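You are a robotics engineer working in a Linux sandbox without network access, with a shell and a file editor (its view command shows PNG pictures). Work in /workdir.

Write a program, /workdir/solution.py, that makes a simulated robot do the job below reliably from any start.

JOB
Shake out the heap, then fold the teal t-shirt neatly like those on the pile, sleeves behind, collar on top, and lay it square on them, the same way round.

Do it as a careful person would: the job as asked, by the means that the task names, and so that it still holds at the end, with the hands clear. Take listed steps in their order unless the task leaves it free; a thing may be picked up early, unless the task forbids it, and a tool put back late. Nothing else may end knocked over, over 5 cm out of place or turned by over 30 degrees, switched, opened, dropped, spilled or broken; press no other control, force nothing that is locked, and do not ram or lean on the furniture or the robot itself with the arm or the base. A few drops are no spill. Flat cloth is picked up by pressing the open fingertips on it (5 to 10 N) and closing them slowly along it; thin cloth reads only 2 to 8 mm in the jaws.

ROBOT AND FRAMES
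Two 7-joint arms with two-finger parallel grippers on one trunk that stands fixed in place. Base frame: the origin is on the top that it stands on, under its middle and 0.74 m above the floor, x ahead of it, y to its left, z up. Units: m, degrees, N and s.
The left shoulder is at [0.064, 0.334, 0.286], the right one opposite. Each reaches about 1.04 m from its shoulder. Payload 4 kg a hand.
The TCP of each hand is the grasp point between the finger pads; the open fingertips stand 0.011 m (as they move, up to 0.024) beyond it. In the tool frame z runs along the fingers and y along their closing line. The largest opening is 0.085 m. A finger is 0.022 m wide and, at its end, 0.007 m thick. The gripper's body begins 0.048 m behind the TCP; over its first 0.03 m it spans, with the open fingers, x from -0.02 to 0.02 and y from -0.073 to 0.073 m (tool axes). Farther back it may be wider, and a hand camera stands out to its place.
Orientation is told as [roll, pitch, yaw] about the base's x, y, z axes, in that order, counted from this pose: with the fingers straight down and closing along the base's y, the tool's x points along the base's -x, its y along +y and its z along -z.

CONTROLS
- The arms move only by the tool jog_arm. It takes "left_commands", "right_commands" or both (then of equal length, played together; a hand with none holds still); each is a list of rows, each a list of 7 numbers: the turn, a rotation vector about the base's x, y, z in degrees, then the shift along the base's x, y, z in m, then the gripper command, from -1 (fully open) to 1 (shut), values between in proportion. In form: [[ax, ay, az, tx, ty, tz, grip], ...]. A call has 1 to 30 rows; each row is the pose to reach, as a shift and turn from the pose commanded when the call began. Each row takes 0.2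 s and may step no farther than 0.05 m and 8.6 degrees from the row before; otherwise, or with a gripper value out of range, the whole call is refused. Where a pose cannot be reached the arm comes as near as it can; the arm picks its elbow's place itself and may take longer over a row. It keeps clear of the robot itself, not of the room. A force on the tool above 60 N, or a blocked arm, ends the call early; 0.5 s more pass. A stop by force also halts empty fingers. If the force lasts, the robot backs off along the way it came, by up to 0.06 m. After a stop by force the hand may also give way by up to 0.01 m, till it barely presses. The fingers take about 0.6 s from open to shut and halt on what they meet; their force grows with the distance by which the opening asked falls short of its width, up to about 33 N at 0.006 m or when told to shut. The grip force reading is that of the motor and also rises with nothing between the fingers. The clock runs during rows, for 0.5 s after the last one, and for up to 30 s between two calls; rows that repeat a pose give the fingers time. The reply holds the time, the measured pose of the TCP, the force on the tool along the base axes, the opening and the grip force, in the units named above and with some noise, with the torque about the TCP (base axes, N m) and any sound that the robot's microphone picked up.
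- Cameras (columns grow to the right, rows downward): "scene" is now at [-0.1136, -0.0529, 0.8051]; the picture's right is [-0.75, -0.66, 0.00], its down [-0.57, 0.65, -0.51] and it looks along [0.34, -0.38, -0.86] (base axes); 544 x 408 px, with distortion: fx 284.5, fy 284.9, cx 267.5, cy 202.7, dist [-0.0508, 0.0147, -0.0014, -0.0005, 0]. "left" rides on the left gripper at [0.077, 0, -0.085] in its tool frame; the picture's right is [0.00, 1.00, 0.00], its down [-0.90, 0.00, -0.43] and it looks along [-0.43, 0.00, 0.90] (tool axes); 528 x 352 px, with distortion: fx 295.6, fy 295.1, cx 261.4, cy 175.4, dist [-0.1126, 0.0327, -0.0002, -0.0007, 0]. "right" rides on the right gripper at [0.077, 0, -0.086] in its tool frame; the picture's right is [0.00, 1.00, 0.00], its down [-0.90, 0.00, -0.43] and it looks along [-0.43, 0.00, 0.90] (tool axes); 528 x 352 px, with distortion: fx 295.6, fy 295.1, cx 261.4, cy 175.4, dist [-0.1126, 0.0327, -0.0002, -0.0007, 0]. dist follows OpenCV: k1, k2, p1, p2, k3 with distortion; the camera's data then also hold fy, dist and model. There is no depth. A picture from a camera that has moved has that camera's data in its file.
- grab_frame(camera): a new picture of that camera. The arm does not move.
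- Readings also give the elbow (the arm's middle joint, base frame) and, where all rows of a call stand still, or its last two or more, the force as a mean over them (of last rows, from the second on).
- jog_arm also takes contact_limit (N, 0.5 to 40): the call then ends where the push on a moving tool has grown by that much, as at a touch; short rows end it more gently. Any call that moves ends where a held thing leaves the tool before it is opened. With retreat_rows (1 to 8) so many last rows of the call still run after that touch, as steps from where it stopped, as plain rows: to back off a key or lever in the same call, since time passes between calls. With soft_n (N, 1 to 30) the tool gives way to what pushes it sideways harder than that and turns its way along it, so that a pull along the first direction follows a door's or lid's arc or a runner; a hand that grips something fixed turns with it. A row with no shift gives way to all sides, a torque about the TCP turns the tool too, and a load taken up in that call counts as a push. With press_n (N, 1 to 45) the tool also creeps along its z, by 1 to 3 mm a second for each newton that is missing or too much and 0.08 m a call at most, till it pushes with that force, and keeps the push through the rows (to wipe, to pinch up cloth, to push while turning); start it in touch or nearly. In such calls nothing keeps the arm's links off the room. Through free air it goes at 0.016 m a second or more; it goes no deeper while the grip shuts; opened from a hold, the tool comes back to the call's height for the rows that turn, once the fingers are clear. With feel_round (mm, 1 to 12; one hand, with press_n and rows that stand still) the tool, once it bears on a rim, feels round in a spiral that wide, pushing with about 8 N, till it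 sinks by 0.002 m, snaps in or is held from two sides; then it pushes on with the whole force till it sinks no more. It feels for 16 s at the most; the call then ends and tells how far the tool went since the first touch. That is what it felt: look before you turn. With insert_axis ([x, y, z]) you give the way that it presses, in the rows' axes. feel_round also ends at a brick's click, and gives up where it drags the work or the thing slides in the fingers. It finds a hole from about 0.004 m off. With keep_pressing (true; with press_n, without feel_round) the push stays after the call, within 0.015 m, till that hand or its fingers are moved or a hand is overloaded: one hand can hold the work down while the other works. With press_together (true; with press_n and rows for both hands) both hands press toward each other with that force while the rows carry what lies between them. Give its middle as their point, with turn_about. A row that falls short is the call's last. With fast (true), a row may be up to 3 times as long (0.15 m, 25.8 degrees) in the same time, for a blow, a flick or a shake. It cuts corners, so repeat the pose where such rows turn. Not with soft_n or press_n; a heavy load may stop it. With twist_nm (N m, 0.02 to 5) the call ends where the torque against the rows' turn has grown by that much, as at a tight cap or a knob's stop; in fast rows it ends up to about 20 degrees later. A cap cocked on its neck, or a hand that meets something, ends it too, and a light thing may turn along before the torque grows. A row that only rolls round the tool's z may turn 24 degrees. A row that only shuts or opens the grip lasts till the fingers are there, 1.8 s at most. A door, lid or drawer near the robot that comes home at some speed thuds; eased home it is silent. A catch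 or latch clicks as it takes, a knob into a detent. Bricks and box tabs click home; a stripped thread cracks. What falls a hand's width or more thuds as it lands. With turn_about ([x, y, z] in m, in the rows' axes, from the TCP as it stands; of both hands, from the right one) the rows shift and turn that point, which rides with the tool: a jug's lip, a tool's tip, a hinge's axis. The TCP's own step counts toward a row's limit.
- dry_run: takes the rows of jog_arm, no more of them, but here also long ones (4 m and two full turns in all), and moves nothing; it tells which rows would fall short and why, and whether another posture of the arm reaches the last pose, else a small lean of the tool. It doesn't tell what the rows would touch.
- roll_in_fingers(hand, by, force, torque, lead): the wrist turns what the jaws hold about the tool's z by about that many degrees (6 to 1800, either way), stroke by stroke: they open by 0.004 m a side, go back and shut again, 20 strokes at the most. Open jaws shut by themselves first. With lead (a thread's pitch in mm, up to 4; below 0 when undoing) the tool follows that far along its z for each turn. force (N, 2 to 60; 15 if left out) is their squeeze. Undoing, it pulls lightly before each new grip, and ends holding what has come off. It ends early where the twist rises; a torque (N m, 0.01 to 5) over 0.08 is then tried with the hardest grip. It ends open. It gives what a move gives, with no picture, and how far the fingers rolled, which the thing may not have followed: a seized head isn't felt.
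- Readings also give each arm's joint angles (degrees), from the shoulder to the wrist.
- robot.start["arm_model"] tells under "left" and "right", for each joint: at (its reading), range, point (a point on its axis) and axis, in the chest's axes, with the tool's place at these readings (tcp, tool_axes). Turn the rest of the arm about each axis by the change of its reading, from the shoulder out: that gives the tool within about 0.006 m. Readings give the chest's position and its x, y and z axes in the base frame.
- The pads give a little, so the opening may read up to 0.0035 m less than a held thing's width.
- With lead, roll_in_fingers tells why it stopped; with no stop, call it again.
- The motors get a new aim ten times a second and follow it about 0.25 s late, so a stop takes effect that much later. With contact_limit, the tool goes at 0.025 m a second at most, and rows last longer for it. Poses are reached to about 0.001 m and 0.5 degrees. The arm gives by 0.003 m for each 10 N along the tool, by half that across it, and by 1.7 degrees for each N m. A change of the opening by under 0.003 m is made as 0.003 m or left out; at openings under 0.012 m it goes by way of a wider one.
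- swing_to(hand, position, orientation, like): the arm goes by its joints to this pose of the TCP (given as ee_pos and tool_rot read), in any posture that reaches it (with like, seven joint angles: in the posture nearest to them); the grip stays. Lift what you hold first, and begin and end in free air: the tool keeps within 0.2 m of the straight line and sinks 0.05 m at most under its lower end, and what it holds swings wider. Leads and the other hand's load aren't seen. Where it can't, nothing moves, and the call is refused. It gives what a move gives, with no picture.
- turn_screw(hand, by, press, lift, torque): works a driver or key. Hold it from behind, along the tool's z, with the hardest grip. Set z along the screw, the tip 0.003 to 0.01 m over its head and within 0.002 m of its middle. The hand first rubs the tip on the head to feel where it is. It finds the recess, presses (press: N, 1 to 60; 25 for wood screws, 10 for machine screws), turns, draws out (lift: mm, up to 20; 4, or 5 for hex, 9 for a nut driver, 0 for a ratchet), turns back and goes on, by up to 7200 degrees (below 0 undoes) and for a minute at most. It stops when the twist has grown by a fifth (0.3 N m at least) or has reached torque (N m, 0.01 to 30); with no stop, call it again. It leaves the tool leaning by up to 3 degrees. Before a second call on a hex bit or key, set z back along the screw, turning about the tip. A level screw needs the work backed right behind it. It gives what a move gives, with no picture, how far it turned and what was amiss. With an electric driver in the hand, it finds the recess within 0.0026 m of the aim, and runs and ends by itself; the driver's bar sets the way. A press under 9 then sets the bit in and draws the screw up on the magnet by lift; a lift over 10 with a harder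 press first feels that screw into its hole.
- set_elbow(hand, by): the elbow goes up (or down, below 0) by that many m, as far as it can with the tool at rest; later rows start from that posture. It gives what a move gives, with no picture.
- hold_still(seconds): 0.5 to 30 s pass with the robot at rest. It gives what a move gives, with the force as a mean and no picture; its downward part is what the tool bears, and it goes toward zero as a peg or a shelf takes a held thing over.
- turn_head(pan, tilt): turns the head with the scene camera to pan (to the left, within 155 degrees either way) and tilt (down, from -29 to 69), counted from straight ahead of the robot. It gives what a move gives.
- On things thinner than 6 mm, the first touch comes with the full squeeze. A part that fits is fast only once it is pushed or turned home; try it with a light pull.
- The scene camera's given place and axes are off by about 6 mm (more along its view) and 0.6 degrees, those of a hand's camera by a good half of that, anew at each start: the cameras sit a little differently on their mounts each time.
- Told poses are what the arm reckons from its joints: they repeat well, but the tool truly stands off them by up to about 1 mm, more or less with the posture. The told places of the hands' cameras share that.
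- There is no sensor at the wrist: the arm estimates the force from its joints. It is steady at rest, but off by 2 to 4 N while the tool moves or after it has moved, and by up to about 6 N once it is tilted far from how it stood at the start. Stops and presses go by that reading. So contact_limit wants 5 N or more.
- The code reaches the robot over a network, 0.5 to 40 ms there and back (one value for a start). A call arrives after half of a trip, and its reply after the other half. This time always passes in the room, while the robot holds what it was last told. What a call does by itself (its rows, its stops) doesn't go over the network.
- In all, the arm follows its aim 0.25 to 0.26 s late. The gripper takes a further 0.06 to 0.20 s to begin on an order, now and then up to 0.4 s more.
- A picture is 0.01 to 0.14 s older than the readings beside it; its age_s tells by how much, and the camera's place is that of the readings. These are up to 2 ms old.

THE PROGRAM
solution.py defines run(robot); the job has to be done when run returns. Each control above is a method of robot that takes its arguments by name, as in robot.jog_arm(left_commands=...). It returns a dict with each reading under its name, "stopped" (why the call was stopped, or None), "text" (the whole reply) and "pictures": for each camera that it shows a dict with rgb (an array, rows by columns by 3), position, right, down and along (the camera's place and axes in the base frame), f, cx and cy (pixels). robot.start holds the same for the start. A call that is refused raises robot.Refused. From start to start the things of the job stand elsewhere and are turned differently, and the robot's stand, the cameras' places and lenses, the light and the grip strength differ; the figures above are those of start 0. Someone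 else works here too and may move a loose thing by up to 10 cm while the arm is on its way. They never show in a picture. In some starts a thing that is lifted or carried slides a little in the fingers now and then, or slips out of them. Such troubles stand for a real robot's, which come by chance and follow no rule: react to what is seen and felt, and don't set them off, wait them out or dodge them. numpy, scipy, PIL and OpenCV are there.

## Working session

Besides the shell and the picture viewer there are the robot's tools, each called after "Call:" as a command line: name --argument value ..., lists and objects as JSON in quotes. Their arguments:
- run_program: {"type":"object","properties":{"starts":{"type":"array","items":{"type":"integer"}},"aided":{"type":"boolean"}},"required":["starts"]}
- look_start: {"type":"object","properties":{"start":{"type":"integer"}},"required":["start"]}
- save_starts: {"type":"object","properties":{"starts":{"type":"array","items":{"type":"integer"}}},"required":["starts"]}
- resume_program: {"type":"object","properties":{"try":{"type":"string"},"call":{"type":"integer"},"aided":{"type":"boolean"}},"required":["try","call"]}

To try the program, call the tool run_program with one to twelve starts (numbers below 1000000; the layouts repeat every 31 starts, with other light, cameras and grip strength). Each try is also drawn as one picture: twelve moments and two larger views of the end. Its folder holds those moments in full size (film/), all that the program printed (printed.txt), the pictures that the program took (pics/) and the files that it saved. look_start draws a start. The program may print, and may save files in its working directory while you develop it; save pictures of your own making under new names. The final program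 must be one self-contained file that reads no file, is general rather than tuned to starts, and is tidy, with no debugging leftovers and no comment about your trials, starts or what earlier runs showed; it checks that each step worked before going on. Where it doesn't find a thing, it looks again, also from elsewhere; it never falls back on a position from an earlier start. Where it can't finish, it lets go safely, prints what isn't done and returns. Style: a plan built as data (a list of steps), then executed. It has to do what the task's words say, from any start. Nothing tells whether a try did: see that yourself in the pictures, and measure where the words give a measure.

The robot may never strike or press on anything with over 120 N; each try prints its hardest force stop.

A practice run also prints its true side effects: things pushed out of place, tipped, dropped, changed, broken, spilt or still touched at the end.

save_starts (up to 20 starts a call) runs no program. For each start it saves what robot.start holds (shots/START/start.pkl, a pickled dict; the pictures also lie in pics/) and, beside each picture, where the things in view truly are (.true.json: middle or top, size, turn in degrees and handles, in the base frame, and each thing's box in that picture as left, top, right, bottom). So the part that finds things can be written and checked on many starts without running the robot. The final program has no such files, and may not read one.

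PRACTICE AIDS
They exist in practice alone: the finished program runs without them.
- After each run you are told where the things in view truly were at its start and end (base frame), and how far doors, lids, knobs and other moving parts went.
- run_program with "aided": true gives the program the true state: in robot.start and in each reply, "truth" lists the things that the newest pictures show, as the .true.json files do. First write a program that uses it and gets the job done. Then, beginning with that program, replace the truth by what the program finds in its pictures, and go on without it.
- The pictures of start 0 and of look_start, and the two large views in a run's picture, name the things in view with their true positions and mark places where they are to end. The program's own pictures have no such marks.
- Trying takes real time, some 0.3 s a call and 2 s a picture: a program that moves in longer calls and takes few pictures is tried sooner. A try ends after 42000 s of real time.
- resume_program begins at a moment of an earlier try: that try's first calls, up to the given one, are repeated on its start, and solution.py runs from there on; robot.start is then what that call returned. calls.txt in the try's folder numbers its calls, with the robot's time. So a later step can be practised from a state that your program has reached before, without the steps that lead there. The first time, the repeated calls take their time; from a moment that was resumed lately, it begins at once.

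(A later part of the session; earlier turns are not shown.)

```bash
cd /workdir; cat src/d_vision.py src/e_routes.py
```

```text
# ---------------------------------------------------------------- seeing

CLOTH_HEIGHT = 0.008        # of a lying edge, as seen from above


def behind_fingers(x, y):
    """Which rays of a hand camera may end on its open fingers."""
    return ((y > 0.10 + 0.6 * np.maximum(np.abs(x) - 0.49, 0))
            & (np.abs(x) > 0.28 + 0.45 * np.maximum(y - 0.28, 0)))


class Picture:
    """A camera's picture, and which of its pixels aren't covered by the robot."""

    def __init__(self, data, balls, radii, on_hand):
        self.data, self.position = data, np.array(data['position'])
        self.axes = np.array([data['right'], data['down'], data['along']]).T
        self.rgb = np.ascontiguousarray(data['rgb']).astype(np.float32)
        height, width = self.rgb.shape[:2]
        self.clear = np.zeros((height, width), np.float32)
        self.clear[2:-2, 2:-2] = 1
        depths = (balls - self.position) @ self.axes[:, 2]
        for pixel, depth, radius in zip(self.pixels(balls), depths, radii):
            if depth > 0.15 and pixel[0] > -9999:
                size = data['f'] * radius / depth
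                cv2.circle(self.clear, (int(pixel[0]), int(pixel[1])), int(1.15 * size), 0, -1)
        if on_hand:
            rows, columns = np.indices((height, width))
            self.clear[behind_fingers((columns - data['cx']) / data['f'],
                                      (rows - data['cy']) / data['f'])] = 0

    def pixels(self, points):
        data, local = self.data, (points - self.position) @ self.axes
        x, y = np.moveaxis(local[..., :2] / np.maximum(local[..., 2:], 1e-3), -1, 0)
        k1, k2, p1, p2, k3 = data.get('dist', np.zeros(5))
        r = x * x + y * y
        grown = 1 + r * (k1 + r * (k2 + r * k3))
        u = data['f'] * (x * grown + 2 * p1 * x * y + p2 * (r + 2 * x * x)) + data['cx']
        v = data.get('fy', data['f']) * (y * grown + p1 * (r + 2 * y * y) + 2 * p2 * x * y) + data['cy']
        return np.where((r < 2.2)[..., None], np.stack([u, v], -1), -9999).astype(np.float32)


class TopView:
    """A picture redrawn from above on a level plane, in a frame's rows (s) and columns (t)."""

    def __init__(self, picture, frame, height=CLOTH_HEIGHT, half=0.42, cell=0.002):
        self.picture, self.frame, self.height, self.cell = picture, frame, height, cell
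        self.ticks = np.arange(-half, half, cell)
        self.xy = frame.at(self.ticks[:, None], self.ticks[None, :])
        pixels = picture.pixels(lifted(self.xy, height))
        self.rgb = cv2.remap(picture.rgb, pixels, None, cv2.INTER_LINEAR)
        self.clear = cv2.remap(picture.clear, pixels, None, cv2.INTER_NEAREST) > 0
        self.inside = cv2.remap(np.ones_like(picture.clear), pixels, None, cv2.INTER_LINEAR) > 0.99
        red, green, blue = np.moveaxis(np.log(cv2.GaussianBlur(self.rgb, (0, 0), 0.8) + 6), -1, 0)
        self.green_over_red, self.green_over_blue = green - red, green - blue

    def morph(self, mask, operation, radius):
        size = 2 * max(1, round(radius / self.cell)) + 1
        disc = cv2.getStructuringElement(cv2.MORPH_ELLIPSE, (size, size))
        return cv2.morphologyEx(mask.astype(np.uint8), operation, disc) > 0

    @cached_property
    def teal(self):
        """Cells of the shirts' colour, cut halfway between that and what lies around it."""
        cool = (self.green_over_red > 0.3) & (np.abs(self.green_over_blue) < 0.4) & self.inside
        core = self.morph(cool, cv2.MORPH_ERODE, 0.012)
        if not core.any():
            return core
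        depth, hue = np.median(self.green_over_red[core]), np.median(self.green_over_blue[core])
        near = np.abs(self.green_over_blue - hue) < 0.3
        teal = (self.green_over_red > max(0.4 * depth, 0.2)) & near & self.inside
        return self.morph(teal, cv2.MORPH_OPEN, 0.004)

    @cached_property
    def cloth(self):
        """Teal cells, the print's blue, purple, red and green ones, and all that they enclose."""
        over_red, over_blue = self.green_over_red, self.green_over_blue
        vivid = ((over_blue < -0.3) | (over_red < -0.45) & (over_blue < 0.2)
                 | (over_red > 0.6) & (over_blue > 0.25))
        vivid = self.morph(vivid & self.clear, cv2.MORPH_OPEN, 0.004)
        vivid &= self.morph(self.teal, cv2.MORPH_DILATE, 0.025)
        return ndimage.binary_fill_holes(self.morph(self.teal | vivid, cv2.MORPH_CLOSE, 0.004))

    @cached_property
    def printed(self):
        return self.morph(self.cloth & ~self.teal & self.clear, cv2.MORPH_OPEN, 0.008)

    def pieces(self, mask, least=0.002):
        """The connected parts of a mask that have some area, largest first."""
        labels, _ = ndimage.label(mask)
        areas = np.bincount(labels.ravel())[1:] * self.cell ** 2
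        return [labels == i + 1 for i in np.argsort(-areas) if areas[i] > least]

    def garments(self):
        """The cloth, parted into the things that it makes up even if they touch; largest first."""
        cores, count = ndimage.label(self.morph(self.cloth, cv2.MORPH_ERODE, 0.04))
        joined_up, _ = ndimage.label(self.cloth)
        nearest = cores[tuple(ndimage.distance_transform_edt(
            cores == 0, return_distances=False, return_indices=True))]
        parts = [(nearest == i) & np.isin(joined_up, joined_up[cores == i])
                 for i in range(1, count + 1)]
        return sorted(parts, key=lambda part: -part.sum())

    def area(self, mask):
        return mask.sum() * self.cell ** 2

    def covered_by(self, box, margin):
        """The cells that a box stands on or hides."""
        eye, covered = self.picture.position, False
        for z in (self.height, box.top / 2, box.top):
            seen = eye[:2] + (self.xy - eye[:2]) * (eye[2] - z) / (eye[2] - self.height)
            covered = covered | (box.outside(seen) < margin)
        return covered

    def outline(self, mask):
        """The edge of a mask's largest part, anticlockwise, about a cell from point to point."""
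        contours, _ = cv2.findContours(mask.astype(np.uint8), cv2.RETR_EXTERNAL, cv2.CHAIN_APPROX_NONE)
        columns, rows = max(contours, key=cv2.contourArea)[:, 0].T
        points = ndimage.gaussian_filter1d(self.xy[rows, columns], 1.2, axis=0, mode='wrap')
        x, y = points.T
        return points if (x * np.roll(y, -1) - y * np.roll(x, -1)).sum() > 0 else points[::-1]

    def sample(self, mask, xy):
        index = np.round((np.stack(self.frame.of(xy)) - self.ticks[0]) / self.cell).astype(int)
        return mask[tuple(np.clip(index, 0, len(self.ticks) - 1))]


@dataclass
class Corner:
    point: np.ndarray
    inward: np.ndarray
    angle: float


def corners(outline, reach=11):
    """The outward corners of an outline."""
    before, after = (unit(np.roll(outline, shift, 0) - outline) for shift in (reach, -reach))
    angle = (bearing(before) - bearing(after)) % 360
    sharp = (angle == ndimage.minimum_filter1d(angle, 2 * reach, mode='wrap')) & (angle < 150)
    return [Corner(outline[i], unit(before[i] + after[i]), angle[i]) for i in np.flatnonzero(sharp)]


def fit_box(outline, angle, swing=10):
    """The rectangle round an outline, turned from the given angle till the sides run along it."""
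    def crookedness(way):
        s, t = Frame(np.zeros(2), way).of(outline)
        total = 0.0
        for along, across in ((s, t), (t, s)):
            middle = np.abs(across - (across.max() + across.min()) / 2) < 0.38 * np.ptp(across)
            high = along > (along.max() + along.min()) / 2
            total += sum(((side - side.mean()) ** 2).sum()
                         for side in (along[middle & ~high], along[middle & high]) if len(side))
        return total
    frame = Frame(np.zeros(2), min(angle + np.arange(-swing, swing + 0.1, 0.5), key=crookedness))
    low, high = np.percentile(frame.of(outline), (0.5, 99.5), axis=1)
    return Box(frame.at(*(low + high) / 2), frame.angle, *(high - low))


def table_edges(picture, angle):
    """The rectangle at this angle whose edges best part the wooden top from the floor."""
    view = TopView(picture, Frame(np.zeros(2), angle), 0.0, half=1.1, cell=0.005)
    red_less, blue_less = view.green_over_red, view.green_over_blue
    yellow = blue_less + 1.5 * red_less
    teal = view.morph((red_less > 0.45) & view.inside, cv2.MORPH_OPEN, 0.01)
    ring = (view.morph(teal, cv2.MORPH_DILATE, 0.05) & ~view.morph(teal, cv2.MORPH_DILATE, 0.015)
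            & view.inside)
    wood = np.percentile(blue_less[ring], 80)
    wooden = (blue_less > wood - 0.22) & (red_less < 0.12) & view.inside
    beyond = view.inside & (red_less < 0.15)
    steps = {}
    for axis, sign in itertools.product((0, 1), (-1, 1)):
        def moved(image, cells):
            return np.roll(image, sign * cells, axis)
        step = (moved(yellow, 2) + moved(yellow, 3) - moved(yellow, -2) - moved(yellow, -3)) / 2
        step = np.clip(step, -0.12, 0.12) * (
            moved(wooden, 2) & moved(wooden, 3) & moved(beyond, -2) & moved(beyond, -3)
            & (moved(blue_less, -2) > wood / 3))
        steps[axis, sign] = step.T if axis else step
    cells, middle = np.argwhere(teal), len(view.ticks) // 2
    cells = cells[np.abs(cells - np.median(cells, 0)).max(1) < 72]
    inner_low = np.minimum(np.percentile(cells, 3, axis=0), middle - 12).astype(int)
    inner_high = np.maximum(np.percentile(cells, 97, axis=0) - 4, middle + 12).astype(int)
    low, high, support = np.maximum(inner_low - 32, 0), inner_high + 16, np.zeros((2, 2))
    for axis in (0, 1) * 3:
        down, up = (steps[axis, sign][:, low[1 - axis]:high[1 - axis]].sum(1) for sign in (-1, 1))
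        low[axis] = 5 + np.argmax(down[5:inner_low[axis]])
        high[axis] = inner_high[axis] + np.argmax(up[inner_high[axis]:-5])
        support[:, axis] = down[low[axis]], up[high[axis]]
    ends = view.ticks[np.array([low, high])]
    unseen = support.argmin()           # the far end of the table is out of sight
    ends.flat[unseen] = -0.27 if unseen < 2 else 0.27
    return (support.sum() - support.min(),
            Box(view.frame.at(*ends.mean(0)), angle, *(ends[1] - ends[0])))


def find_table(picture):
    def best(angles):
        return max((table_edges(picture, angle) for angle in angles), key=lambda pair: pair[0])[1]
    return best(best(np.arange(-44, 46, 2.0)).angle + np.arange(-1.5, 1.6, 0.5))


def span(values, places, place):
    """The least and the most of an outline's values at a place across it."""
    near = np.abs(places - place) <= max(0.004, np.abs(places - place).min())
    return values[near].min(), values[near].max()


def level_of(first, second, xy):
    """The height at which two pictures agree best about what lies at some places."""
    def mismatch(height):
        colours = [cv2.remap(picture.rgb, picture.pixels(lifted(xy[None], height)), None, cv2.INTER_LINEAR)[0]
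                   for picture in (first, second)]
        hues = [colour / (colour.sum(-1, keepdims=True) + 1) for colour in colours]
        return (hues[0] - hues[1]).var(0).sum()
    return min(np.arange(0.0, 0.12, 0.001), key=mismatch)


# ---------------------------------------------------------------- routes
# A flat shirt's frame has its origin at the neck, with s running to the hem.

SHIRT_LENGTH, BODY_HALF, SLEEVE_HALF = 0.43, 0.16, 0.195
SLEEVE_AT = 0.11                            # s of the sleeves' tips
HEM_HOLD, SLEEVE_HOLD = 0.305, 0.40         # between the hands, with the cloth taut
PINCH_GAP = 0.045
TIP_HEIGHT = 0.03                           # of the TCP, with the fingertips just clear


class Tune:
    side_lean, side_rise, side_bias, side_gap, side_z, side_sweep = 30, 0.05, 0.0, 0.022, 0.012, 0.03
    hem_turn, sleeve_turn, side_pull, tip_inset = 90, 0, 0.005, 0.022
    half_lean, half_rise, half_gap, half_pinch, half_bias = 40, 0.09, 0.022, 0.045, 0.0
    carry_inset, carry_gap, carry_lean, carry_two = 0.015, 0.045, 0, False


def ground(pile, xy, margin=0.0):
    return pile.top if pile.outside(xy) < margin else 0.0


def pinch_keys(xy, yaw, height=0.0, hover=0.10, slack=0.0, gap=PINCH_GAP):
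    return [Key(lifted(xy, height + z), yaw, gap, freedom='pinch', slack=slack)
            for z in (hover, TIP_HEIGHT)]


def release_keys(last, gap, away=(0.0, 0.0)):
    opened = replace(last, gap=gap)
    return [opened] + [replace(opened, point=last.point + lifted(away, z)) for z in (0.0, 0.085)]


def hold_keys(holds, step=0.045):
    """Keys for both hands from rows of middle x, y, z, the way faced and the hands' distance."""
    keys = {hand: [] for hand in HANDS}
    for *middle, facing, distance in holds:
        for hand, side in zip(HANDS, (0.5, -0.5)):
            point = middle + lifted(side * distance * heading(facing + 90), 0.0)
            keys[hand].append(Key(point, facing + 90, step=step))
    return keys


def blend(start, goal):
    """Holds that lead from one to another in short strides, turning the short way."""
    change = np.array(goal, float) - start
    change[3] = wrap(change[3])
    count = int(max(norm(change[:3]) / 0.16, abs(change[3]) / 40)) + 1
    return [start + change * (i + 1) / count for i in range(count)]


def joined(*parts):
    return {hand: [key for part in parts for key in part[hand]] for hand in parts[0]}


@dataclass
class Lay:
    """Laying a hanging shirt down along a frame, from where its low end first touches."""
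    frame: Frame
    forward: bool       # whether the hands move the way that they face
    drop: float         # how far the shirt hangs down
    run: float          # how far the hands travel
    width: float
    cost: float = 0.0

    def facing(self):
        return self.frame.angle + (0 if self.forward else 180)

    def lift_keys(self, grips, hover, slack):
        """Pinch two points (the left hand's first) and raise the shirt by them till it hangs."""
        line = grips[0] - grips[1]
        raised = np.array([*np.mean(grips, 0), 0.15, bearing(line) - 90, norm(line)])
        hang = [*self.frame.at(0.13), self.drop + 0.045, self.facing(), norm(line)]
        pinches = {hand: pinch_keys(xy, bearing(line), 0.0, hover, slack)
                   for hand, xy in zip(HANDS, grips)}
        rising = {hand: [replace(track[0], slack=0.7 * slack)]
                  for hand, track in hold_keys([raised]).items()}
        return joined(pinches, rising, hold_keys(blend(raised, hang)))

    def lay_keys(self, pile, near=0.0):
        facing = near + wrap(self.facing() - near)
        holds = [[*self.frame.at(0.0), self.drop + 0.04, facing, self.width]]
        for share in (0, 0.25, 0.5, 0.77, 1):
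            height = (self.drop + 0.01) * (1 - share) + 0.035 * share ** 3
            holds.append([*self.frame.at(share * self.run), height, facing, self.width])
        keys = hold_keys(holds, step=0.04)
        for track in keys.values():
            for key in track:
                key.point[2] = max(key.point[2], ground(pile, key.point[:2], 0.03) + 0.035)
            track += release_keys(track[-1], 0.035)
        return keys

    def route(self, grips, pile, hover, slack):
        """The whole way from the pinch to letting go, and how many of its keys are the lift."""
        lift = self.lift_keys(grips, hover, slack)
        keys = joined(lift, self.lay_keys(pile, lift['left'][-1].yaw - 90))
        return solve(keys, pile), len(lift['left'])


def fold_keys(start, goal, yaw, heights, rise, lean, gap, sweep, pinch_gap=PINCH_GAP):
    """Pinch an edge, carry it over in an arch and let it go with the wrist leaning ahead."""
    keys = pinch_keys(start, yaw, heights[0], gap=pinch_gap)
    ahead = unit(goal - start)
    for share, up in ((0.08, 0.45), (0.3, 0.88), (0.55, 1.0), (0.82, 0.62), (1, 0)):
        z = TIP_HEIGHT + heights[0] + share * (heights[1] - heights[0]) + up * rise
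        keys.append(Key(lifted(start + share * (goal - start), z), yaw,
                        lean=share * lean * ahead, step=0.03))
    return keys + release_keys(keys[-1], gap, sweep * ahead)


def side_tracks(flat, side, sleeve, hem, pile):
    """Fold a side onto the back by its sleeve and its hem corner, both given as (s, t)."""
    tracks = []
    for (s, t), reach, turn, pull in ((sleeve, abs(sleeve[1]), Tune.sleeve_turn, -Tune.side_pull),
                                      (hem, max(abs(hem[1]), BODY_HALF - 0.018), Tune.hem_turn, Tune.side_pull)):
        start = flat.at(s, t)
        goal = flat.at(s + pull, side * (pile.width - reach + Tune.side_bias))
        heights = ground(pile, start, 0.012), ground(pile, goal, 0.02) + Tune.side_z
        tracks.append(fold_keys(start, goal, flat.angle + turn, heights, Tune.side_rise,
                                Tune.side_lean, Tune.side_gap, Tune.side_sweep))
    return tracks


def half_tracks(flat, length, pile):
    """Fold the collar half onto the hem half by the shoulders."""
    tracks, inset = [], Tune.half_pinch / 2 + 0.008
    for t in np.array([1, -1]) * (pile.width / 2 - 0.02):
        start, goal = flat.at(inset, t), flat.at(length + 0.025 - inset + Tune.half_bias, t)
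        heights = ground(pile, start), ground(pile, goal, 0.05) + 0.022
        tracks.append(fold_keys(start, goal, flat.angle + 90, heights, Tune.half_rise,
                                Tune.half_lean, Tune.half_gap, 0.035, Tune.half_pinch))
    return tracks


def carry_tracks(folded, pile):
    """Lift the folded shirt by its fold and draw it over the pile, collar end first."""
    length, along = folded.length, heading(folded.angle)
    grip = folded.at(Tune.carry_inset - length / 2)
    base, top = ground(pile, grip, 0.01), length + pile.top + 0.05
    apart = 0.15 if Tune.carry_two else 0.0
    raised = np.array([*(grip + 0.7 * length * along), top, folded.angle, apart])
    holds = [np.array([*(grip + 0.15 * length * along), base + 0.45 * length, folded.angle, apart]), raised]
    holds += blend(raised, [*pile.at(pile.length / 2 + 0.025), top, pile.angle, apart])
    end = Tune.carry_inset - pile.length / 2
    for s, z in ((pile.length / 2, length - 0.01), (0.0, 0.62 * length), (end + 0.03, 0.075), (end, 0.042)):
        holds.append([*pile.at(s), pile.top + z, holds[-1][3], apart])
    tracks = []
    for hand, side in zip(HANDS[:1 + Tune.carry_two], (0.5, -0.5)):
        keys = pinch_keys(grip + side * apart * heading(folded.angle + 90), folded.angle + 90,
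                          base + 0.008, gap=Tune.carry_gap)
        keys += [replace(key, step=0.03) for key in hold_keys(holds)[hand]]
        for key, share in zip(keys[-3:], (0.4, 0.8, 1)):
            key.lean = -share * Tune.carry_lean * heading(pile.angle)
        tracks.append(keys + release_keys(keys[-1], 0.025, -0.03 * heading(pile.angle) * (Tune.carry_lean > 0)))
    return tracks


# ---------------------------------------------------------------- where to lay the shirt

def mirrored(points):
    return np.array([(s, side * t) for s, t in points for side in (1, -1)])


FLAT_OUTLINE = mirrored([(0, 0.055), (0.04, 0.13), (0.09, 0.18), (0.15, 0.19), (0.22, 0.16),
                         (0.29, 0.16), (0.36, 0.16), (0.43, 0.16), (0.43, 0.06), (0.3, 0.05),
                         (0.15, 0.05)])
FLAT_GRIPS = mirrored([(0.03, 0.075), (0.11, 0.175), (0.41, 0.14), (0.41, 0.04)])
SHAKEN_RUN = 0.31
SHAKEN_OUTLINE = mirrored([(0.03, 0.15), (0.03, 0.05), (0.12, 0.16), (0.15, 0.05), (0.22, 0.17),
                           (0.31, 0.2), (0.31, 0.07)])
SHAKEN_GRIPS = mirrored([(0.05, 0.13), (0.31, 0.2)])


class Places:
    """Frames all over the table, in rows that follow the pile, with what speaks against each."""

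    def __init__(self, table, pile, outline, grips, forward):
        ticks = np.arange(-45, 46) * 0.02
        origins = pile.at(ticks[:, None], ticks[None, :]).reshape(-1, 2)
        origins = origins[(table.outside(origins) < 0.02) & (origins[:, 0] > 0) & (norm(origins) < 0.8)]
        angles = wrap(pile.angle + np.arange(0, 360, 10))
        self.origins = np.repeat(origins, len(angles), 0)
        self.angles = np.tile(angles, len(origins))
        middle = Frame(self.origins, self.angles).at(outline[:, 0].mean())
        askew = np.abs(wrap(self.angles + (0 if forward else 180) - 0.5 * bearing(middle)))
        keep = (askew < 85) & (table.outside(middle) < -0.1) & (middle[:, 0] > 0.1)
        self.origins, self.angles = self.origins[keep], self.angles[keep]
        cloth, held = self.points(outline), self.points(grips)
        reach = np.stack([norm(held - SHOULDER[hand][:2]) for hand in HANDS])
        self.cost = ((askew[keep] / 70) ** 2 + (norm(middle[keep] - [0.42, 0]) / 0.3) ** 2
                     + ramp(table.outside(cloth), -0.04, 0.04).sum(-1)
                     + sum(ramp(norm(cloth - post[:2]) - post[2], 0.05, 0).sum(-1) for post in POSTS)
                     + (ramp(reach, 0.3, 0.13) + ramp(reach, 0.55, 0.75)).min(0).sum(-1)
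                     + 0.3 * ramp(reach, 0.6, 0.95).max(0).sum(-1)
                     + ramp(norm(held), 0.18, 0.09).sum(-1))

    def points(self, local):
        return Frame(self.origins[:, None], self.angles[:, None]).at(*local.T)

    def best(self, count):
        """Some of the cheapest frames that aren't much alike, with their costs."""
        cost, found = self.cost.copy(), []
        while len(found) < count and np.isfinite(cost).any():
            i = cost.argmin()
            found.append((Frame(self.origins[i], self.angles[i]), cost[i]))
            cost[(norm(self.origins - self.origins[i]) < 0.03)
                 & (np.abs(wrap(self.angles - self.angles[i])) < 15)] = np.inf
        return found


def cheapest(candidates, cost_of):
    """The candidate with the least sum of its given and its worked out cost."""
    best, least = None, np.inf
    for candidate, cost in candidates:
        if cost < least:
            cost += cost_of(candidate, least - cost)
            if cost < least:
                best, least = candidate, cost
    return best, least


def plan_flat_lay(table, pile, forward):
    """Where to fold: clear of the pile if there is room, else with the hem half square on it."""
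    places = Places(table, pile, FLAT_OUTLINE, FLAT_GRIPS, forward)
    nearest = pile.outside(places.points(FLAT_OUTLINE)).min(-1)
    s, t = pile.of(places.points(np.array([[SHIRT_LENGTH, 0.0]]))[:, 0])
    on_pile = (6 + (wrap(places.angles - pile.angle) / 9) ** 2 + (t / 0.018) ** 2
               + ((s - pile.length / 2 + 0.02) / 0.04) ** 2)
    places.cost += np.minimum(ramp(nearest, 0.06, 0.025), on_pile)

    def lay_at(frame):
        return Lay(frame, forward, SHIRT_LENGTH, SHIRT_LENGTH, HEM_HOLD)

    def effort(frame, enough):
        cost = solve(lay_at(frame).lay_keys(pile), pile).cost
        for tracks in [half_tracks(frame, SHIRT_LENGTH, pile)] + [
                side_tracks(frame, side, (SLEEVE_AT, side * 0.175), (0.41, side * 0.14), pile)
                for side in (1, -1)]:
            if cost < enough:
                cost += 0.5 * solve_either(tracks, pile).cost
        return cost

    frame, cost = cheapest(places.best(8), effort)
    return frame and replace(lay_at(frame), cost=cost)


def plan_shaken_lay(table, pile):
    """Where to lay the shaken shirt so that its low edge trails on the bare table."""
    candidates = []
    for forward in (True, False):
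        places = Places(table, pile, SHAKEN_OUTLINE, SHAKEN_GRIPS, forward)
        edge = places.points(SHAKEN_OUTLINE[:2])
        places.cost += (ramp(pile.outside(edge), 0.09, 0.035).sum(-1)
                        + ramp(table.outside(edge), -0.06, -0.01).sum(-1)
                        + 0.5 * (pile.outside(places.points(SHAKEN_OUTLINE)) < 0.03).sum(-1))
        candidates += [(Lay(frame, forward, 0.31, SHAKEN_RUN, SLEEVE_HOLD), cost)
                       for frame, cost in places.best(5)]

    def effort(lay, _):
        grips = lay.frame.at(0.05, np.array([0.12, -0.12]) * (1 if lay.forward else -1))
        pinches = {hand: pinch_keys(xy, lay.facing() + 90, slack=30) for hand, xy in zip(HANDS, grips)}
        return solve(lay.lay_keys(pile), pile).cost + solve(pinches, pile).cost

    lay, cost = cheapest(sorted(candidates, key=lambda pair: pair[1]), effort)
    return lay and replace(lay, cost=cost)
```

```bash
cd /workdir; cat src/f_steps.py src/g_plan.py src/z_dev.py src/v2.py src/build.sh; cat dev/sheet.py
```

```text
# ---------------------------------------------------------------- the steps

STRETCH_FORCE = 5.0
SHAKE = [(0.05, 0.015), (-0.06, -0.03)] * 2 + [(0.0, 0.0)] * 3      # ahead and up, row by row
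PRINT_AREA = 0.002                          # this much of the print shows that the front is up


def ring(middle, radius):
    return middle + radius * heading(np.arange(0, 360, 30))


def bounds(points, margin):
    """Points round a cloud of points, a margin out from it."""
    ways = heading(np.arange(0, 360, 30))
    return points[(points @ ways.T).argmax(0)] + margin * ways


class Job:
    """What is known of the scene, and the steps that the plan is made of."""

    def __init__(self, robot):
        self.rig = Rig(robot)
        self.table = self.pile = None
        self.around = None          # points round the shirt, as last seen or laid
        self.lays = {}              # where to lay it, by purpose
        self.flat, self.length = None, SHIRT_LENGTH
        self.hem_end = self.outline = None

    # ---- looking

    def look(self, points, angle=0.0, height=CLOTH_HEIGHT, shun=None):
        hand = self.rig.stand_over(points, shun)
        middle = (points.min(0) + points.max(0)) / 2
        return TopView(self.rig.picture(hand), Frame(middle, angle), height), hand

    def survey(self):
        """Find the table and all teal cloth with the head's camera; gives points round the cloth."""
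        rig = self.rig
        pan, tilt = rig.state['head pan, tilt']
        for turn in (None, 0, 50, -50, 100, -100):
            if turn is not None:
                rig.travel({hand: rig.rests(hand)[-1] for hand in HANDS}, {})
                rig.call('turn_head', pan=float(np.clip(pan + turn, -150, 150)), tilt=tilt)
            picture = rig.picture('scene')
            view = TopView(picture, Frame(np.zeros(2), 0.0), 0.02, half=1.0, cell=0.005)
            cloth = np.any([np.zeros_like(view.clear)] + view.pieces(view.teal), 0)
            if view.area(cloth) > 0.025 and norm(np.ptp(view.xy[cloth], axis=0)) > 0.3:
                self.table = self.table or find_table(picture)
                return bounds(view.xy[cloth], 0.04)
        raise Trouble("I can't see the heap and the pile")

    def pile_in(self, view, near):
        """The filled outline and the print of the printed, oblong thing nearest to a place."""
        found = [(norm(view.xy[whole].mean(0) - near), whole, whole & view.printed)
                 for whole in view.garments()
                 if view.area(whole & view.printed) > PRINT_AREA and view.area(whole) < 0.075]
        if not found:
            raise Trouble("I can't make out the pile", 'find')
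        return min(found, key=lambda thing: thing[0])[1:]

    def measure_pile(self, near):
        """Find the pile's edges from above, and its height from how its print shifts."""
        rig = self.rig
        view, hand = self.look(ring(near, 0.19), height=0.04)
        whole, printed = self.pile_in(view, near)
        if self.pile is None:
            goals = {each: rig.pose(each) for each in HANDS}
            across = lifted(heading(goals[hand][3] + 90), 0.0)
            shifted = [goals[hand] + np.r_[way * across, 0, 0, 0] for way in (0.11, -0.11)]
            goals[hand] = min(shifted, key=lambda pose: Arm(hand, pose).strain() + Arm(hand, pose).crowding(
                Arm(other_hand(hand), goals[other_hand(hand)]).balls))
            rig.travel(goals, {}, SETTLE)
            top = level_of(view.picture, rig.picture(hand), view.xy[view.morph(printed, cv2.MORPH_DILATE, 0.008)])
        else:
            top = self.pile.top
        view = TopView(view.picture, view.frame, 0.7 * top)
        whole, printed = self.pile_in(view, near)
        to_collar = view.xy[whole].mean(0) - view.xy[printed].mean(0)
        self.pile = rig.pile = replace(fit_box(view.outline(whole), bearing(to_collar), 20), top=top)
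        self.lays.clear()

    def shirt_in(self, view):
        """The loose shirt's cells, print included, and those of its print."""
        pile = view.covered_by(self.pile, 0.012)
        parts = [part for part in view.pieces(view.cloth) if view.area(part & ~pile) > 0.004]
        if not parts:
            raise Trouble("I can't see the shirt", 'find')
        return parts[0], parts[0] & view.printed

    def look_at_shirt(self, angle=0.0):
        """A view of the whole shirt, taken anew from elsewhere if some of it is hidden."""
        shun = None
        for _ in range(3):
            view, hand = self.look(self.around, angle, shun=shun)
            shirt, printed = self.shirt_in(view)
            loose = shirt & ~view.covered_by(self.pile, 0.012)
            self.around = bounds(view.xy[loose], 0.03)
            rim = view.morph(loose, cv2.MORPH_DILATE, 0.006) & ~view.morph(shirt, cv2.MORPH_DILATE, 0.002)
            if (~view.clear[rim]).mean() < 0.15:
                break
            shun = hand if shun is None else None
        return view, shirt, printed

    def free_corners(self, view, shirt):
        beside = ~view.covered_by(self.pile, 0.02)
        return [corner for corner in corners(view.outline(shirt)) if view.sample(beside, corner.point)]

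    # ---- handling

    def lay_for(self, purpose):
        if purpose not in self.lays:
            self.lays[purpose] = (plan_shaken_lay(self.table, self.pile) if purpose == 'shaken' else
                                  plan_flat_lay(self.table, self.pile, purpose == 'forward'))
        return self.lays[purpose]

    def hold(self):
        """The middle between the hands, the way that they face and their distance."""
        left, right = (self.rig.pose(hand)[:3] for hand in HANDS)
        return np.array([*(left + right) / 2, bearing(left - right) - 90, norm(left - right)])

    def route_on(self, keys):
        """A route that goes on from where the hands are, with the cameras on the same sides."""
        for hand, track in keys.items():
            pose = self.rig.pose(hand)
            turn = 180 * round((pose[3] - track[0].yaw) / 180)
            here = Key(pose[:3], pose[3], lean=pose[4:], freedom='fixed')
            keys[hand] = [here] + [replace(key, yaw=key.yaw + turn) for key in track]
        return solve(keys, self.pile, turns=(0,))

    def stretch(self, most):
        """Draw the hands apart till the cloth is taut; gives the hold."""
        hold = self.hold()
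        self.rig.play(self.rig.rows(self.route_on(hold_keys([[*hold[:4], most]])), 1),
                      contact_limit=STRETCH_FORCE)
        if not all(self.rig.holds(hand) for hand in HANDS):
            raise Trouble('the shirt slipped out as it was drawn taut')
        return self.hold()

    def shake(self, hold, slack):
        rows = {}
        for hand, inward in zip(HANDS, (-slack / 2, slack / 2)):
            moves = [lifted(Frame(np.zeros(2), hold[3]).at(ahead, inward), up) for ahead, up in SHAKE]
            rows[hand] = np.r_[self.rig.pose(hand), 0] + np.pad(moves, ((0, 0), (0, 4)))
        self.rig.arrive(rows, fast=True)

    def shake_and_lay(self, lay, route, lift_count):
        """Pick the shirt up by two points, draw it taut, shake it and lay it down."""
        rig = self.rig
        rig.approach(route)
        rig.pinch(route)
        self.around = bounds(lay.frame.at(*FLAT_OUTLINE.T * [[lay.run / SHIRT_LENGTH], [1]]), 0.04)
        rig.follow(route, 2, lift_count)
        hold = self.stretch(lay.width + 0.1)
        self.shake(hold, 0.012)
        lay = replace(lay, width=hold[4] - 0.008)
        rig.follow(self.route_on(lay.lay_keys(self.pile, hold[3])), 1)
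        return hold[4]

    def run_tracks(self, tracks):
        """Pinch and move along tracks: together if both hands can, else one after the other."""
        together = solve_either(tracks, self.pile)
        routes = [together]
        if together.cost > 3 * TOO_HARD and len(tracks) > 1:
            routes = [solve_either([track], self.pile) for track in tracks]
        for route in routes:
            self.rig.approach(route)
            self.rig.pinch(route)
            self.rig.follow(route, 2)

    def let_go(self):
        """Put down what the hands hold, open them and raise them clear of the cloth."""
        rig = self.rig
        holding = [hand for hand in HANDS if rig.holds(hand)]
        keys = {}
        for hand in HANDS:
            pose = rig.pose(hand)
            here = Key(pose[:3], pose[3], max(rig.gap[hand], 0.035), pose[4:])
            keys[hand] = [replace(here, point=lifted(pose[:2], max(pose[2], 0.14)))] * 4
            if hand in holding:
                low = replace(here, point=lifted(pose[:2], min(pose[2], 0.1)), gap=0.0)
                keys[hand] = [low] + release_keys(low, 0.035)
        rig.play(rig.rows(self.route_on(keys), 1))
        if holding:
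            self.around = ring(np.mean([rig.pose(hand)[:2] for hand in holding], 0), 0.3)

    # ---- steps

    def get_ready(self):
        self.rig.stand_ready()

    def find(self):
        cloth = self.survey()
        view, _ = self.look(cloth, height=0.03)
        whole, _ = self.pile_in(view, self.pile.origin if self.pile else view.frame.origin)
        self.measure_pile(view.xy[whole].mean(0))
        self.around = bounds(view.xy[self.shirt_in(view)[0] & ~view.covered_by(self.pile, 0.025)], 0.04)
        for purpose in ('shaken', 'forward'):
            self.lay_for(purpose)

    def shake_out(self):
        view, shirt, _ = self.look_at_shirt()
        lay = self.lay_for('shaken')
        pairs = sorted(itertools.combinations(self.free_corners(view, shirt), 2),
                       key=lambda pair: -norm(pair[0].point - pair[1].point))
        grips = np.array([corner.point + Tune.tip_inset * corner.inward for corner in pairs[0]])
        route, count = min((lay.route(order, self.pile, 0.15, 60) for order in (grips, grips[::-1])),
                           key=lambda option: option[0].cost)
        self.shake_and_lay(lay, route, count)
        self.hem_end = lay.frame

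    def spread(self):
        laid = self.hem_end
        view, shirt, printed = self.look_at_shirt(laid.angle)
        outline = view.outline(shirt)
        s, t = laid.of(outline)
        low = s < s.min() + 0.12
        hem = np.array([outline[low][np.argmax(side * t[low] - 1.3 * s[low])] for side in (1, -1)])
        across = unit(hem[0] - hem[1])
        inward = heading(bearing(across) - 90)
        grips = hem + 0.018 * inward + np.outer([-0.022, 0.022], across)
        front = inward if view.area(printed) > PRINT_AREA else -inward
        options, homes = [], np.array([SHOULDER[hand][:2] for hand in HANDS])
        for order in sorted((grips, grips[::-1]), key=lambda order: (norm(order - homes) ** 2).sum()):
            forward = heading(bearing(order[0] - order[1]) - 90) @ front > 0
            if options and options[0][0] < 2 * TOO_HARD:
                break
            lay = self.lay_for('forward' if forward else 'backward')
            if lay:
                route, count = lay.route(order, self.pile, 0.10, 20)
                options.append((route.cost + lay.cost, lay, route, count))
        _, lay, route, count = min(options, key=lambda option: option[0])
        self.shake_and_lay(lay, route, count)
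        self.flat, self.hem_end = lay.frame, Frame(lay.frame.at(lay.run), lay.frame.angle + 180)

    def measure_flat(self):
        view, shirt, printed = self.look_at_shirt(self.flat.angle)
        outline = view.outline(shirt)
        for _ in range(2):
            s, t = self.flat.of(outline)
            s = s - s.min()
            stations = np.r_[0.012, 0.02, np.arange(0.23, 0.39, 0.02)]
            middles = [np.mean(span(t, s, station)) for station in stations]
            slope, offset = np.polyfit(stations, middles, 1)
            self.flat = Frame(self.flat.at(self.flat.of(outline)[0].min(), offset),
                              self.flat.angle + np.degrees(np.arctan(slope)))
        s, t = self.flat.of(outline)
        self.length = np.mean([span(s, t, side)[1] for side in (0.11, -0.11)])
        self.outline = outline
        widths = np.array([np.ptp(span(t, s, station)) for station in (0.06, 0.12, 0.25, 0.3, 0.37)])
        if self.length < 0.38 or (widths < [0.22, 0.31, 0.27, 0.26, 0.25]).any():
            raise Trouble("the shirt doesn't lie flat", 'spread')
        if view.area(printed & ~view.covered_by(self.pile, 0.0)) > PRINT_AREA:
            raise Trouble('the shirt lies face up', 'spread')

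    def fold_side(self, side):
        s, t = self.flat.of(self.outline)
        corner = np.argmax(np.where(side * t > 0.1, s + side * t, -1))
        hem = s[corner] - 0.02, t[corner] - side * 0.017
        sleeve = SLEEVE_AT, side * (np.max(side * np.array(span(t, s, SLEEVE_AT))) - 0.018)
        self.run_tracks(side_tracks(self.flat, side, sleeve, hem, self.pile))
        view, shirt, _ = self.look_at_shirt(self.flat.angle)
        self.outline = view.outline(shirt)

    def fold_half(self):
        s, t = self.flat.of(self.outline)
        self.flat = Frame(self.flat.at(s.min()), self.flat.angle)
        self.run_tracks(half_tracks(self.flat, self.length, self.pile))
        self.around = ring(self.flat.at(0.77 * self.length), 0.17)

    def lay_on_pile(self):
        view, shirt, printed = self.look_at_shirt(self.flat.angle)
        folded = fit_box(view.outline(view.morph(shirt, cv2.MORPH_CLOSE, 0.024)), self.flat.angle)
        self.run_tracks(carry_tracks(folded, self.pile))

    def check(self):
        self.look(ring(self.pile.origin, 0.17), self.pile.angle, self.pile.top + 0.02)



# ---------------------------------------------------------------- the plan

@dataclass
class Step:
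    name: str
    aim: str
    action: object
    fallback: str       # the step to go back to, unless the trouble names another
    arguments: tuple = ()


PLAN = [
    Step('ready', 'bring the arms into their working posture', Job.get_ready, 'find'),
    Step('find', 'find the heap and the pile', Job.find, 'find'),
    Step('shake', 'shake out the heap', Job.shake_out, 'shake'),
    Step('spread', 'lay the shirt out face down', Job.spread, 'shake'),
    Step('measure', 'see that it lies flat', Job.measure_flat, 'spread'),
    Step('left side', 'fold one side and its sleeve onto the back', Job.fold_side, 'measure', (1,)),
    Step('right side', 'fold the other side onto the back', Job.fold_side, 'right side', (-1,)),
    Step('half', 'fold it in half, collar on top', Job.fold_half, 'half'),
    Step('stack', 'lay it square on the pile', Job.lay_on_pile, 'stack'),
    Step('check', 'see that it lies square on the pile', Job.check, 'check'),
]
MOST_SETBACKS = 2


def run(robot):
    job, names = Job(robot), [step.name for step in PLAN]
    index = setbacks = 0
    while index < len(PLAN):
        step = PLAN[index]
        try:
            step.action(job, *step.arguments)
            index += 1
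        except Trouble as trouble:
            job.let_go()
            setbacks += 1
            if setbacks > MOST_SETBACKS:
                print(f'Giving up, as {trouble}. Not done:', '; '.join(s.aim for s in PLAN[index:]))
                return
            index = names.index(trouble.then or step.fallback)

# ================================================================ DEV
import time, traceback
_LOG=open('log.txt','w',buffering=1); _T0=time.time(); _JOB=[None]; _N=[0]; _STEP=['']
def _r(x):
    if isinstance(x,np.ndarray): return np.round(x,3).tolist()
    if isinstance(x,(float,np.floating)): return round(float(x),3)
    return x
def log(*a):
    t=_JOB[0].rig.state['time_s'] if _JOB[0] else 0
    print('%6.1f %5.0f'%(t,time.time()-_T0),*[_r(x) for x in a],file=_LOG)
def _hands(rig):
    return ' '.join('%s w%.4f g%.0f z%.3f F%s'%(h[0],rig.state[h+'_width'],rig.state[h+'_gripper_force'],rig.state[h+'_ee_pos'][2],rig.state[h+'_contact_force']) for h in HANDS)
_call=Rig.call
def _call2(self,name,**a):
    out=_call(self,name,**a)
    if out.get('stopped'): log('   STOP',name,out['stopped'][:120])
    for l in out.get('text','').split('\n'):
        if name!='set_elbow' and 'out of reach' in l or 'sound' in l or 'heard' in l or 'short' in l: log('   NOTE',l[:200])
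    if name in ('swing_to','set_elbow'): log('  ',name,a['hand'],self.state[a['hand']+'_joint angles'])
    if name=='jog_arm':
        for h in HANDS:
            e=norm(Arm(h,self.pose(h)).elbow-self.state[h+'_elbow'])
            if e>0.13 and h+'_commands' in a: log('   elbow off',h,e,'twist',round(float(Arm(h,self.pose(h)).twist)),self.state[h+'_joint angles'])
    if name=='grab_frame':
        for t in out.get('truth') or []:
            if t['name']=='teal t-shirt': log('   truth own',t['own_corners'],'neck',t['neck'],'top',t['top_z'],'open',t['lies_open'])
    return out
Rig.call=_call2
def _after(cls,name,f):
    g=getattr(cls,name)
    def w(self,*a,**k):
        out=g(self,*a,**k); f(self,out,*a,**k); return out
    setattr(cls,name,w)
_after(Rig,'work_fingers',lambda s,o,*a,**k:log('   fingers',_hands(s)))
_after(Job,'stretch',lambda s,o,*a:log('   taut',o[4],_hands(s.rig)))
_after(Job,'measure_pile',lambda s,o,*a:log('   pile',s.pile.origin,s.pile.angle,s.pile.length,s.pile.width,s.pile.top))
_app=Rig.approach
def _app2(self,route):
    log('   route %.1f'%route.cost,*['%s at %s yaw %.0f lean %.0f/%.0f'%(h[0],_r(p[1,:2]),p[1,3],norm(p[1,4:]),norm(p[:,4:]).max()) for h,p in route.poses.items()])
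    if _JOB[0] is not None and getattr(_JOB[0],'_view',None) is not None:
        v,name=_JOB[0]._view; im=cv2.imread(name)
        if im is not None:
            for h,p in route.poses.items():
                def px(xy): return tuple(int(round((v.ticks[-1]-c)/v.cell)) for c in v.frame.of(xy)[::-1])
                d=0.022*heading(p[1,3]+90); cv2.line(im,px(p[1,:2]-d),px(p[1,:2]+d),(0,0,255) if h=='left' else (255,0,255),1)
                cv2.circle(im,px(p[1,:2]),2,(0,0,255),-1)
            cv2.imwrite(name,im)
    return _app(self,route)
Rig.approach=_app2
def _saved(job,out,*a,**k):
    v=out[0]; _N[0]+=1; name='v%02d_%s.png'%(_N[0],_STEP[0].replace(' ',''))
    im=v.rgb[...,::-1].astype(np.uint8).copy(); im[~v.clear]//=2
    if job.pile is not None: im[(np.abs(job.pile.outside(v.xy))<0.001)&(np.indices(im.shape[:2]).sum(0)%6<2)]=(0,255,255)
    cv2.imwrite(name,im[::-1,::-1]); job._view=(v,name); log('   look',name,out[1],'eye',v.picture.position)
_after(Job,'look',_saved)
def _widths(job,*a,**k):
    s,t=job.flat.of(job.outline)
    log('   outline s',s.min(),s.max(),'len',job.length,' '.join('%.2f:%d/%d'%(st,*np.round(1000*np.array(span(t,s,st)))) for st in (0.03,0.06,0.12,0.18,0.24,0.3,0.36,0.4)))
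_after(Job,'fold_side',_widths); _after(Job,'measure_flat',_widths)
for _s in PLAN:
    def _mk(st):
        def act(job,*a):
            _JOB[0]=job; _STEP[0]=st.name; log('STEP',st.name)
            try: return getattr(job,name)(*a)
            except Trouble as e: log('TROUBLE',e,'->',e.then,_hands(job.rig)); raise
            except Exception: log(traceback.format_exc()); raise
        name=st.action.__name__; return act
    _s.action=_mk(_s)
_IDS=@IDS@
def which(robot):
    v=np.array(robot.start['left_ee_pos']+robot.start['right_ee_pos'])
    return min(_IDS,key=lambda s:np.abs(np.array(_IDS[s])-v).sum())
_run=run
def run(robot):
    if 'variant' in globals(): variant(which(robot))
    _run(robot); log('END')
def _scene(job,*a,**k): job.rig.picture('scene')
def _aim(job,*a,**k):
    m=job.lay_for('forward').frame.at(0.25); job.rig.call('turn_head',pan=float(bearing(m)),tilt=52.0)
    log('   lays',{k:(_r(v.frame.origin),_r(v.frame.angle),v.forward,_r(v.cost)) for k,v in job.lays.items() if v})
_after(Job,'find',_aim); _after(Job,'shake',_scene)
def variant(s):
    S=[{},dict(side_lean=0,side_sweep=0),dict(side_lean=45,side_rise=0.04),dict(sleeve_turn=90),dict(hem_turn=0),dict(side_rise=0.08)]
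    H=[{},dict(half_lean=0),dict(half_lean=50,half_pinch=0.03),dict(half_pinch=0.03,half_rise=0.13)]
    C=[{},dict(carry_lean=40),dict(carry_two=True),dict(carry_inset=0.03),dict(carry_inset=0.005,carry_gap=0.06,carry_lean=40)]
    T={5:(0,0,0,0),7:(1,1,1,1),25:(2,2,0,2),12:(0,3,0,3),13:(1,4,3,2),17:(2,5,1,4),27:(0,1,0,0),24:(1,2,1,3),19:(2,3,2,1),29:(0,4,3,4),4:(1,5,0,0),1:(2,0,1,0)}
    a,b,c,d=T.get(s,(1,0,0,0))
    v=dict(tip_inset=(0.016,0.023,0.030)[a],**S[b],**H[c],**C[d])
    for a,b in v.items(): setattr(Tune,a,b)
    log('start',s,v)
#!/bin/bash
# build.sh            -> clean solution.py ; build.sh dev [variant.py] -> with logging
cd /workdir/src
cat a_head.py b_arm.py c_robot.py d_vision.py e_routes.py f_steps.py g_plan.py > /tmp/sol.py
if [ "$1" = dev ]; then
python3 - "$2" <<'P'
import sys
ids=open('/workdir/dev/ids.py').read().split('\n')[0][4:]
open('/tmp/sol.py','a').write(open('z_dev.py').read().replace('@IDS@',ids)+(open(sys.argv[1]).read() if sys.argv[1] else ''))
P
fi
cp /tmp/sol.py ../solution.py; python3 -m py_compile ../solution.py && wc -l ../solution.py; rm -rf ../__pycache__
"""sheet.py RUN start... : one row per start with its top views (cropped)"""
import sys,glob,cv2,numpy as np
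run=sys.argv[1]; opts=dict(a.split('=') for a in sys.argv[2:] if '=' in a); starts=[a for a in sys.argv[2:] if '=' not in a]
skip=int(opts.get('skip',3)); n=int(opts.get('n',7)); size=int(opts.get('size',230)); crop=int(opts.get('crop',65))
rows=[]
for s in starts:
    fs=sorted(glob.glob(f'/workdir/runs/{run}_start{s}/v*.png'))[skip:]
    if 'only' in opts: fs=[f for f in fs if any(k in f.split('/')[-1] for k in opts['only'].split(','))]
    ims=[]
    for f in fs[:n]:
        im=cv2.imread(f); im=cv2.resize(im[crop:-crop,crop:-crop],(size,size),interpolation=cv2.INTER_AREA if size<im.shape[0]-2*crop else cv2.INTER_CUBIC)
        cv2.putText(im,s+':'+f.split('/')[-1][1:-4],(2,12),0,0.42,(0,0,255),1); ims.append(im)
    rows.append(np.hstack(ims+[np.zeros((size,size,3),np.uint8)]*(n-len(ims))))
cv2.imwrite('/workdir/pics/v.png',np.vstack(rows))
```

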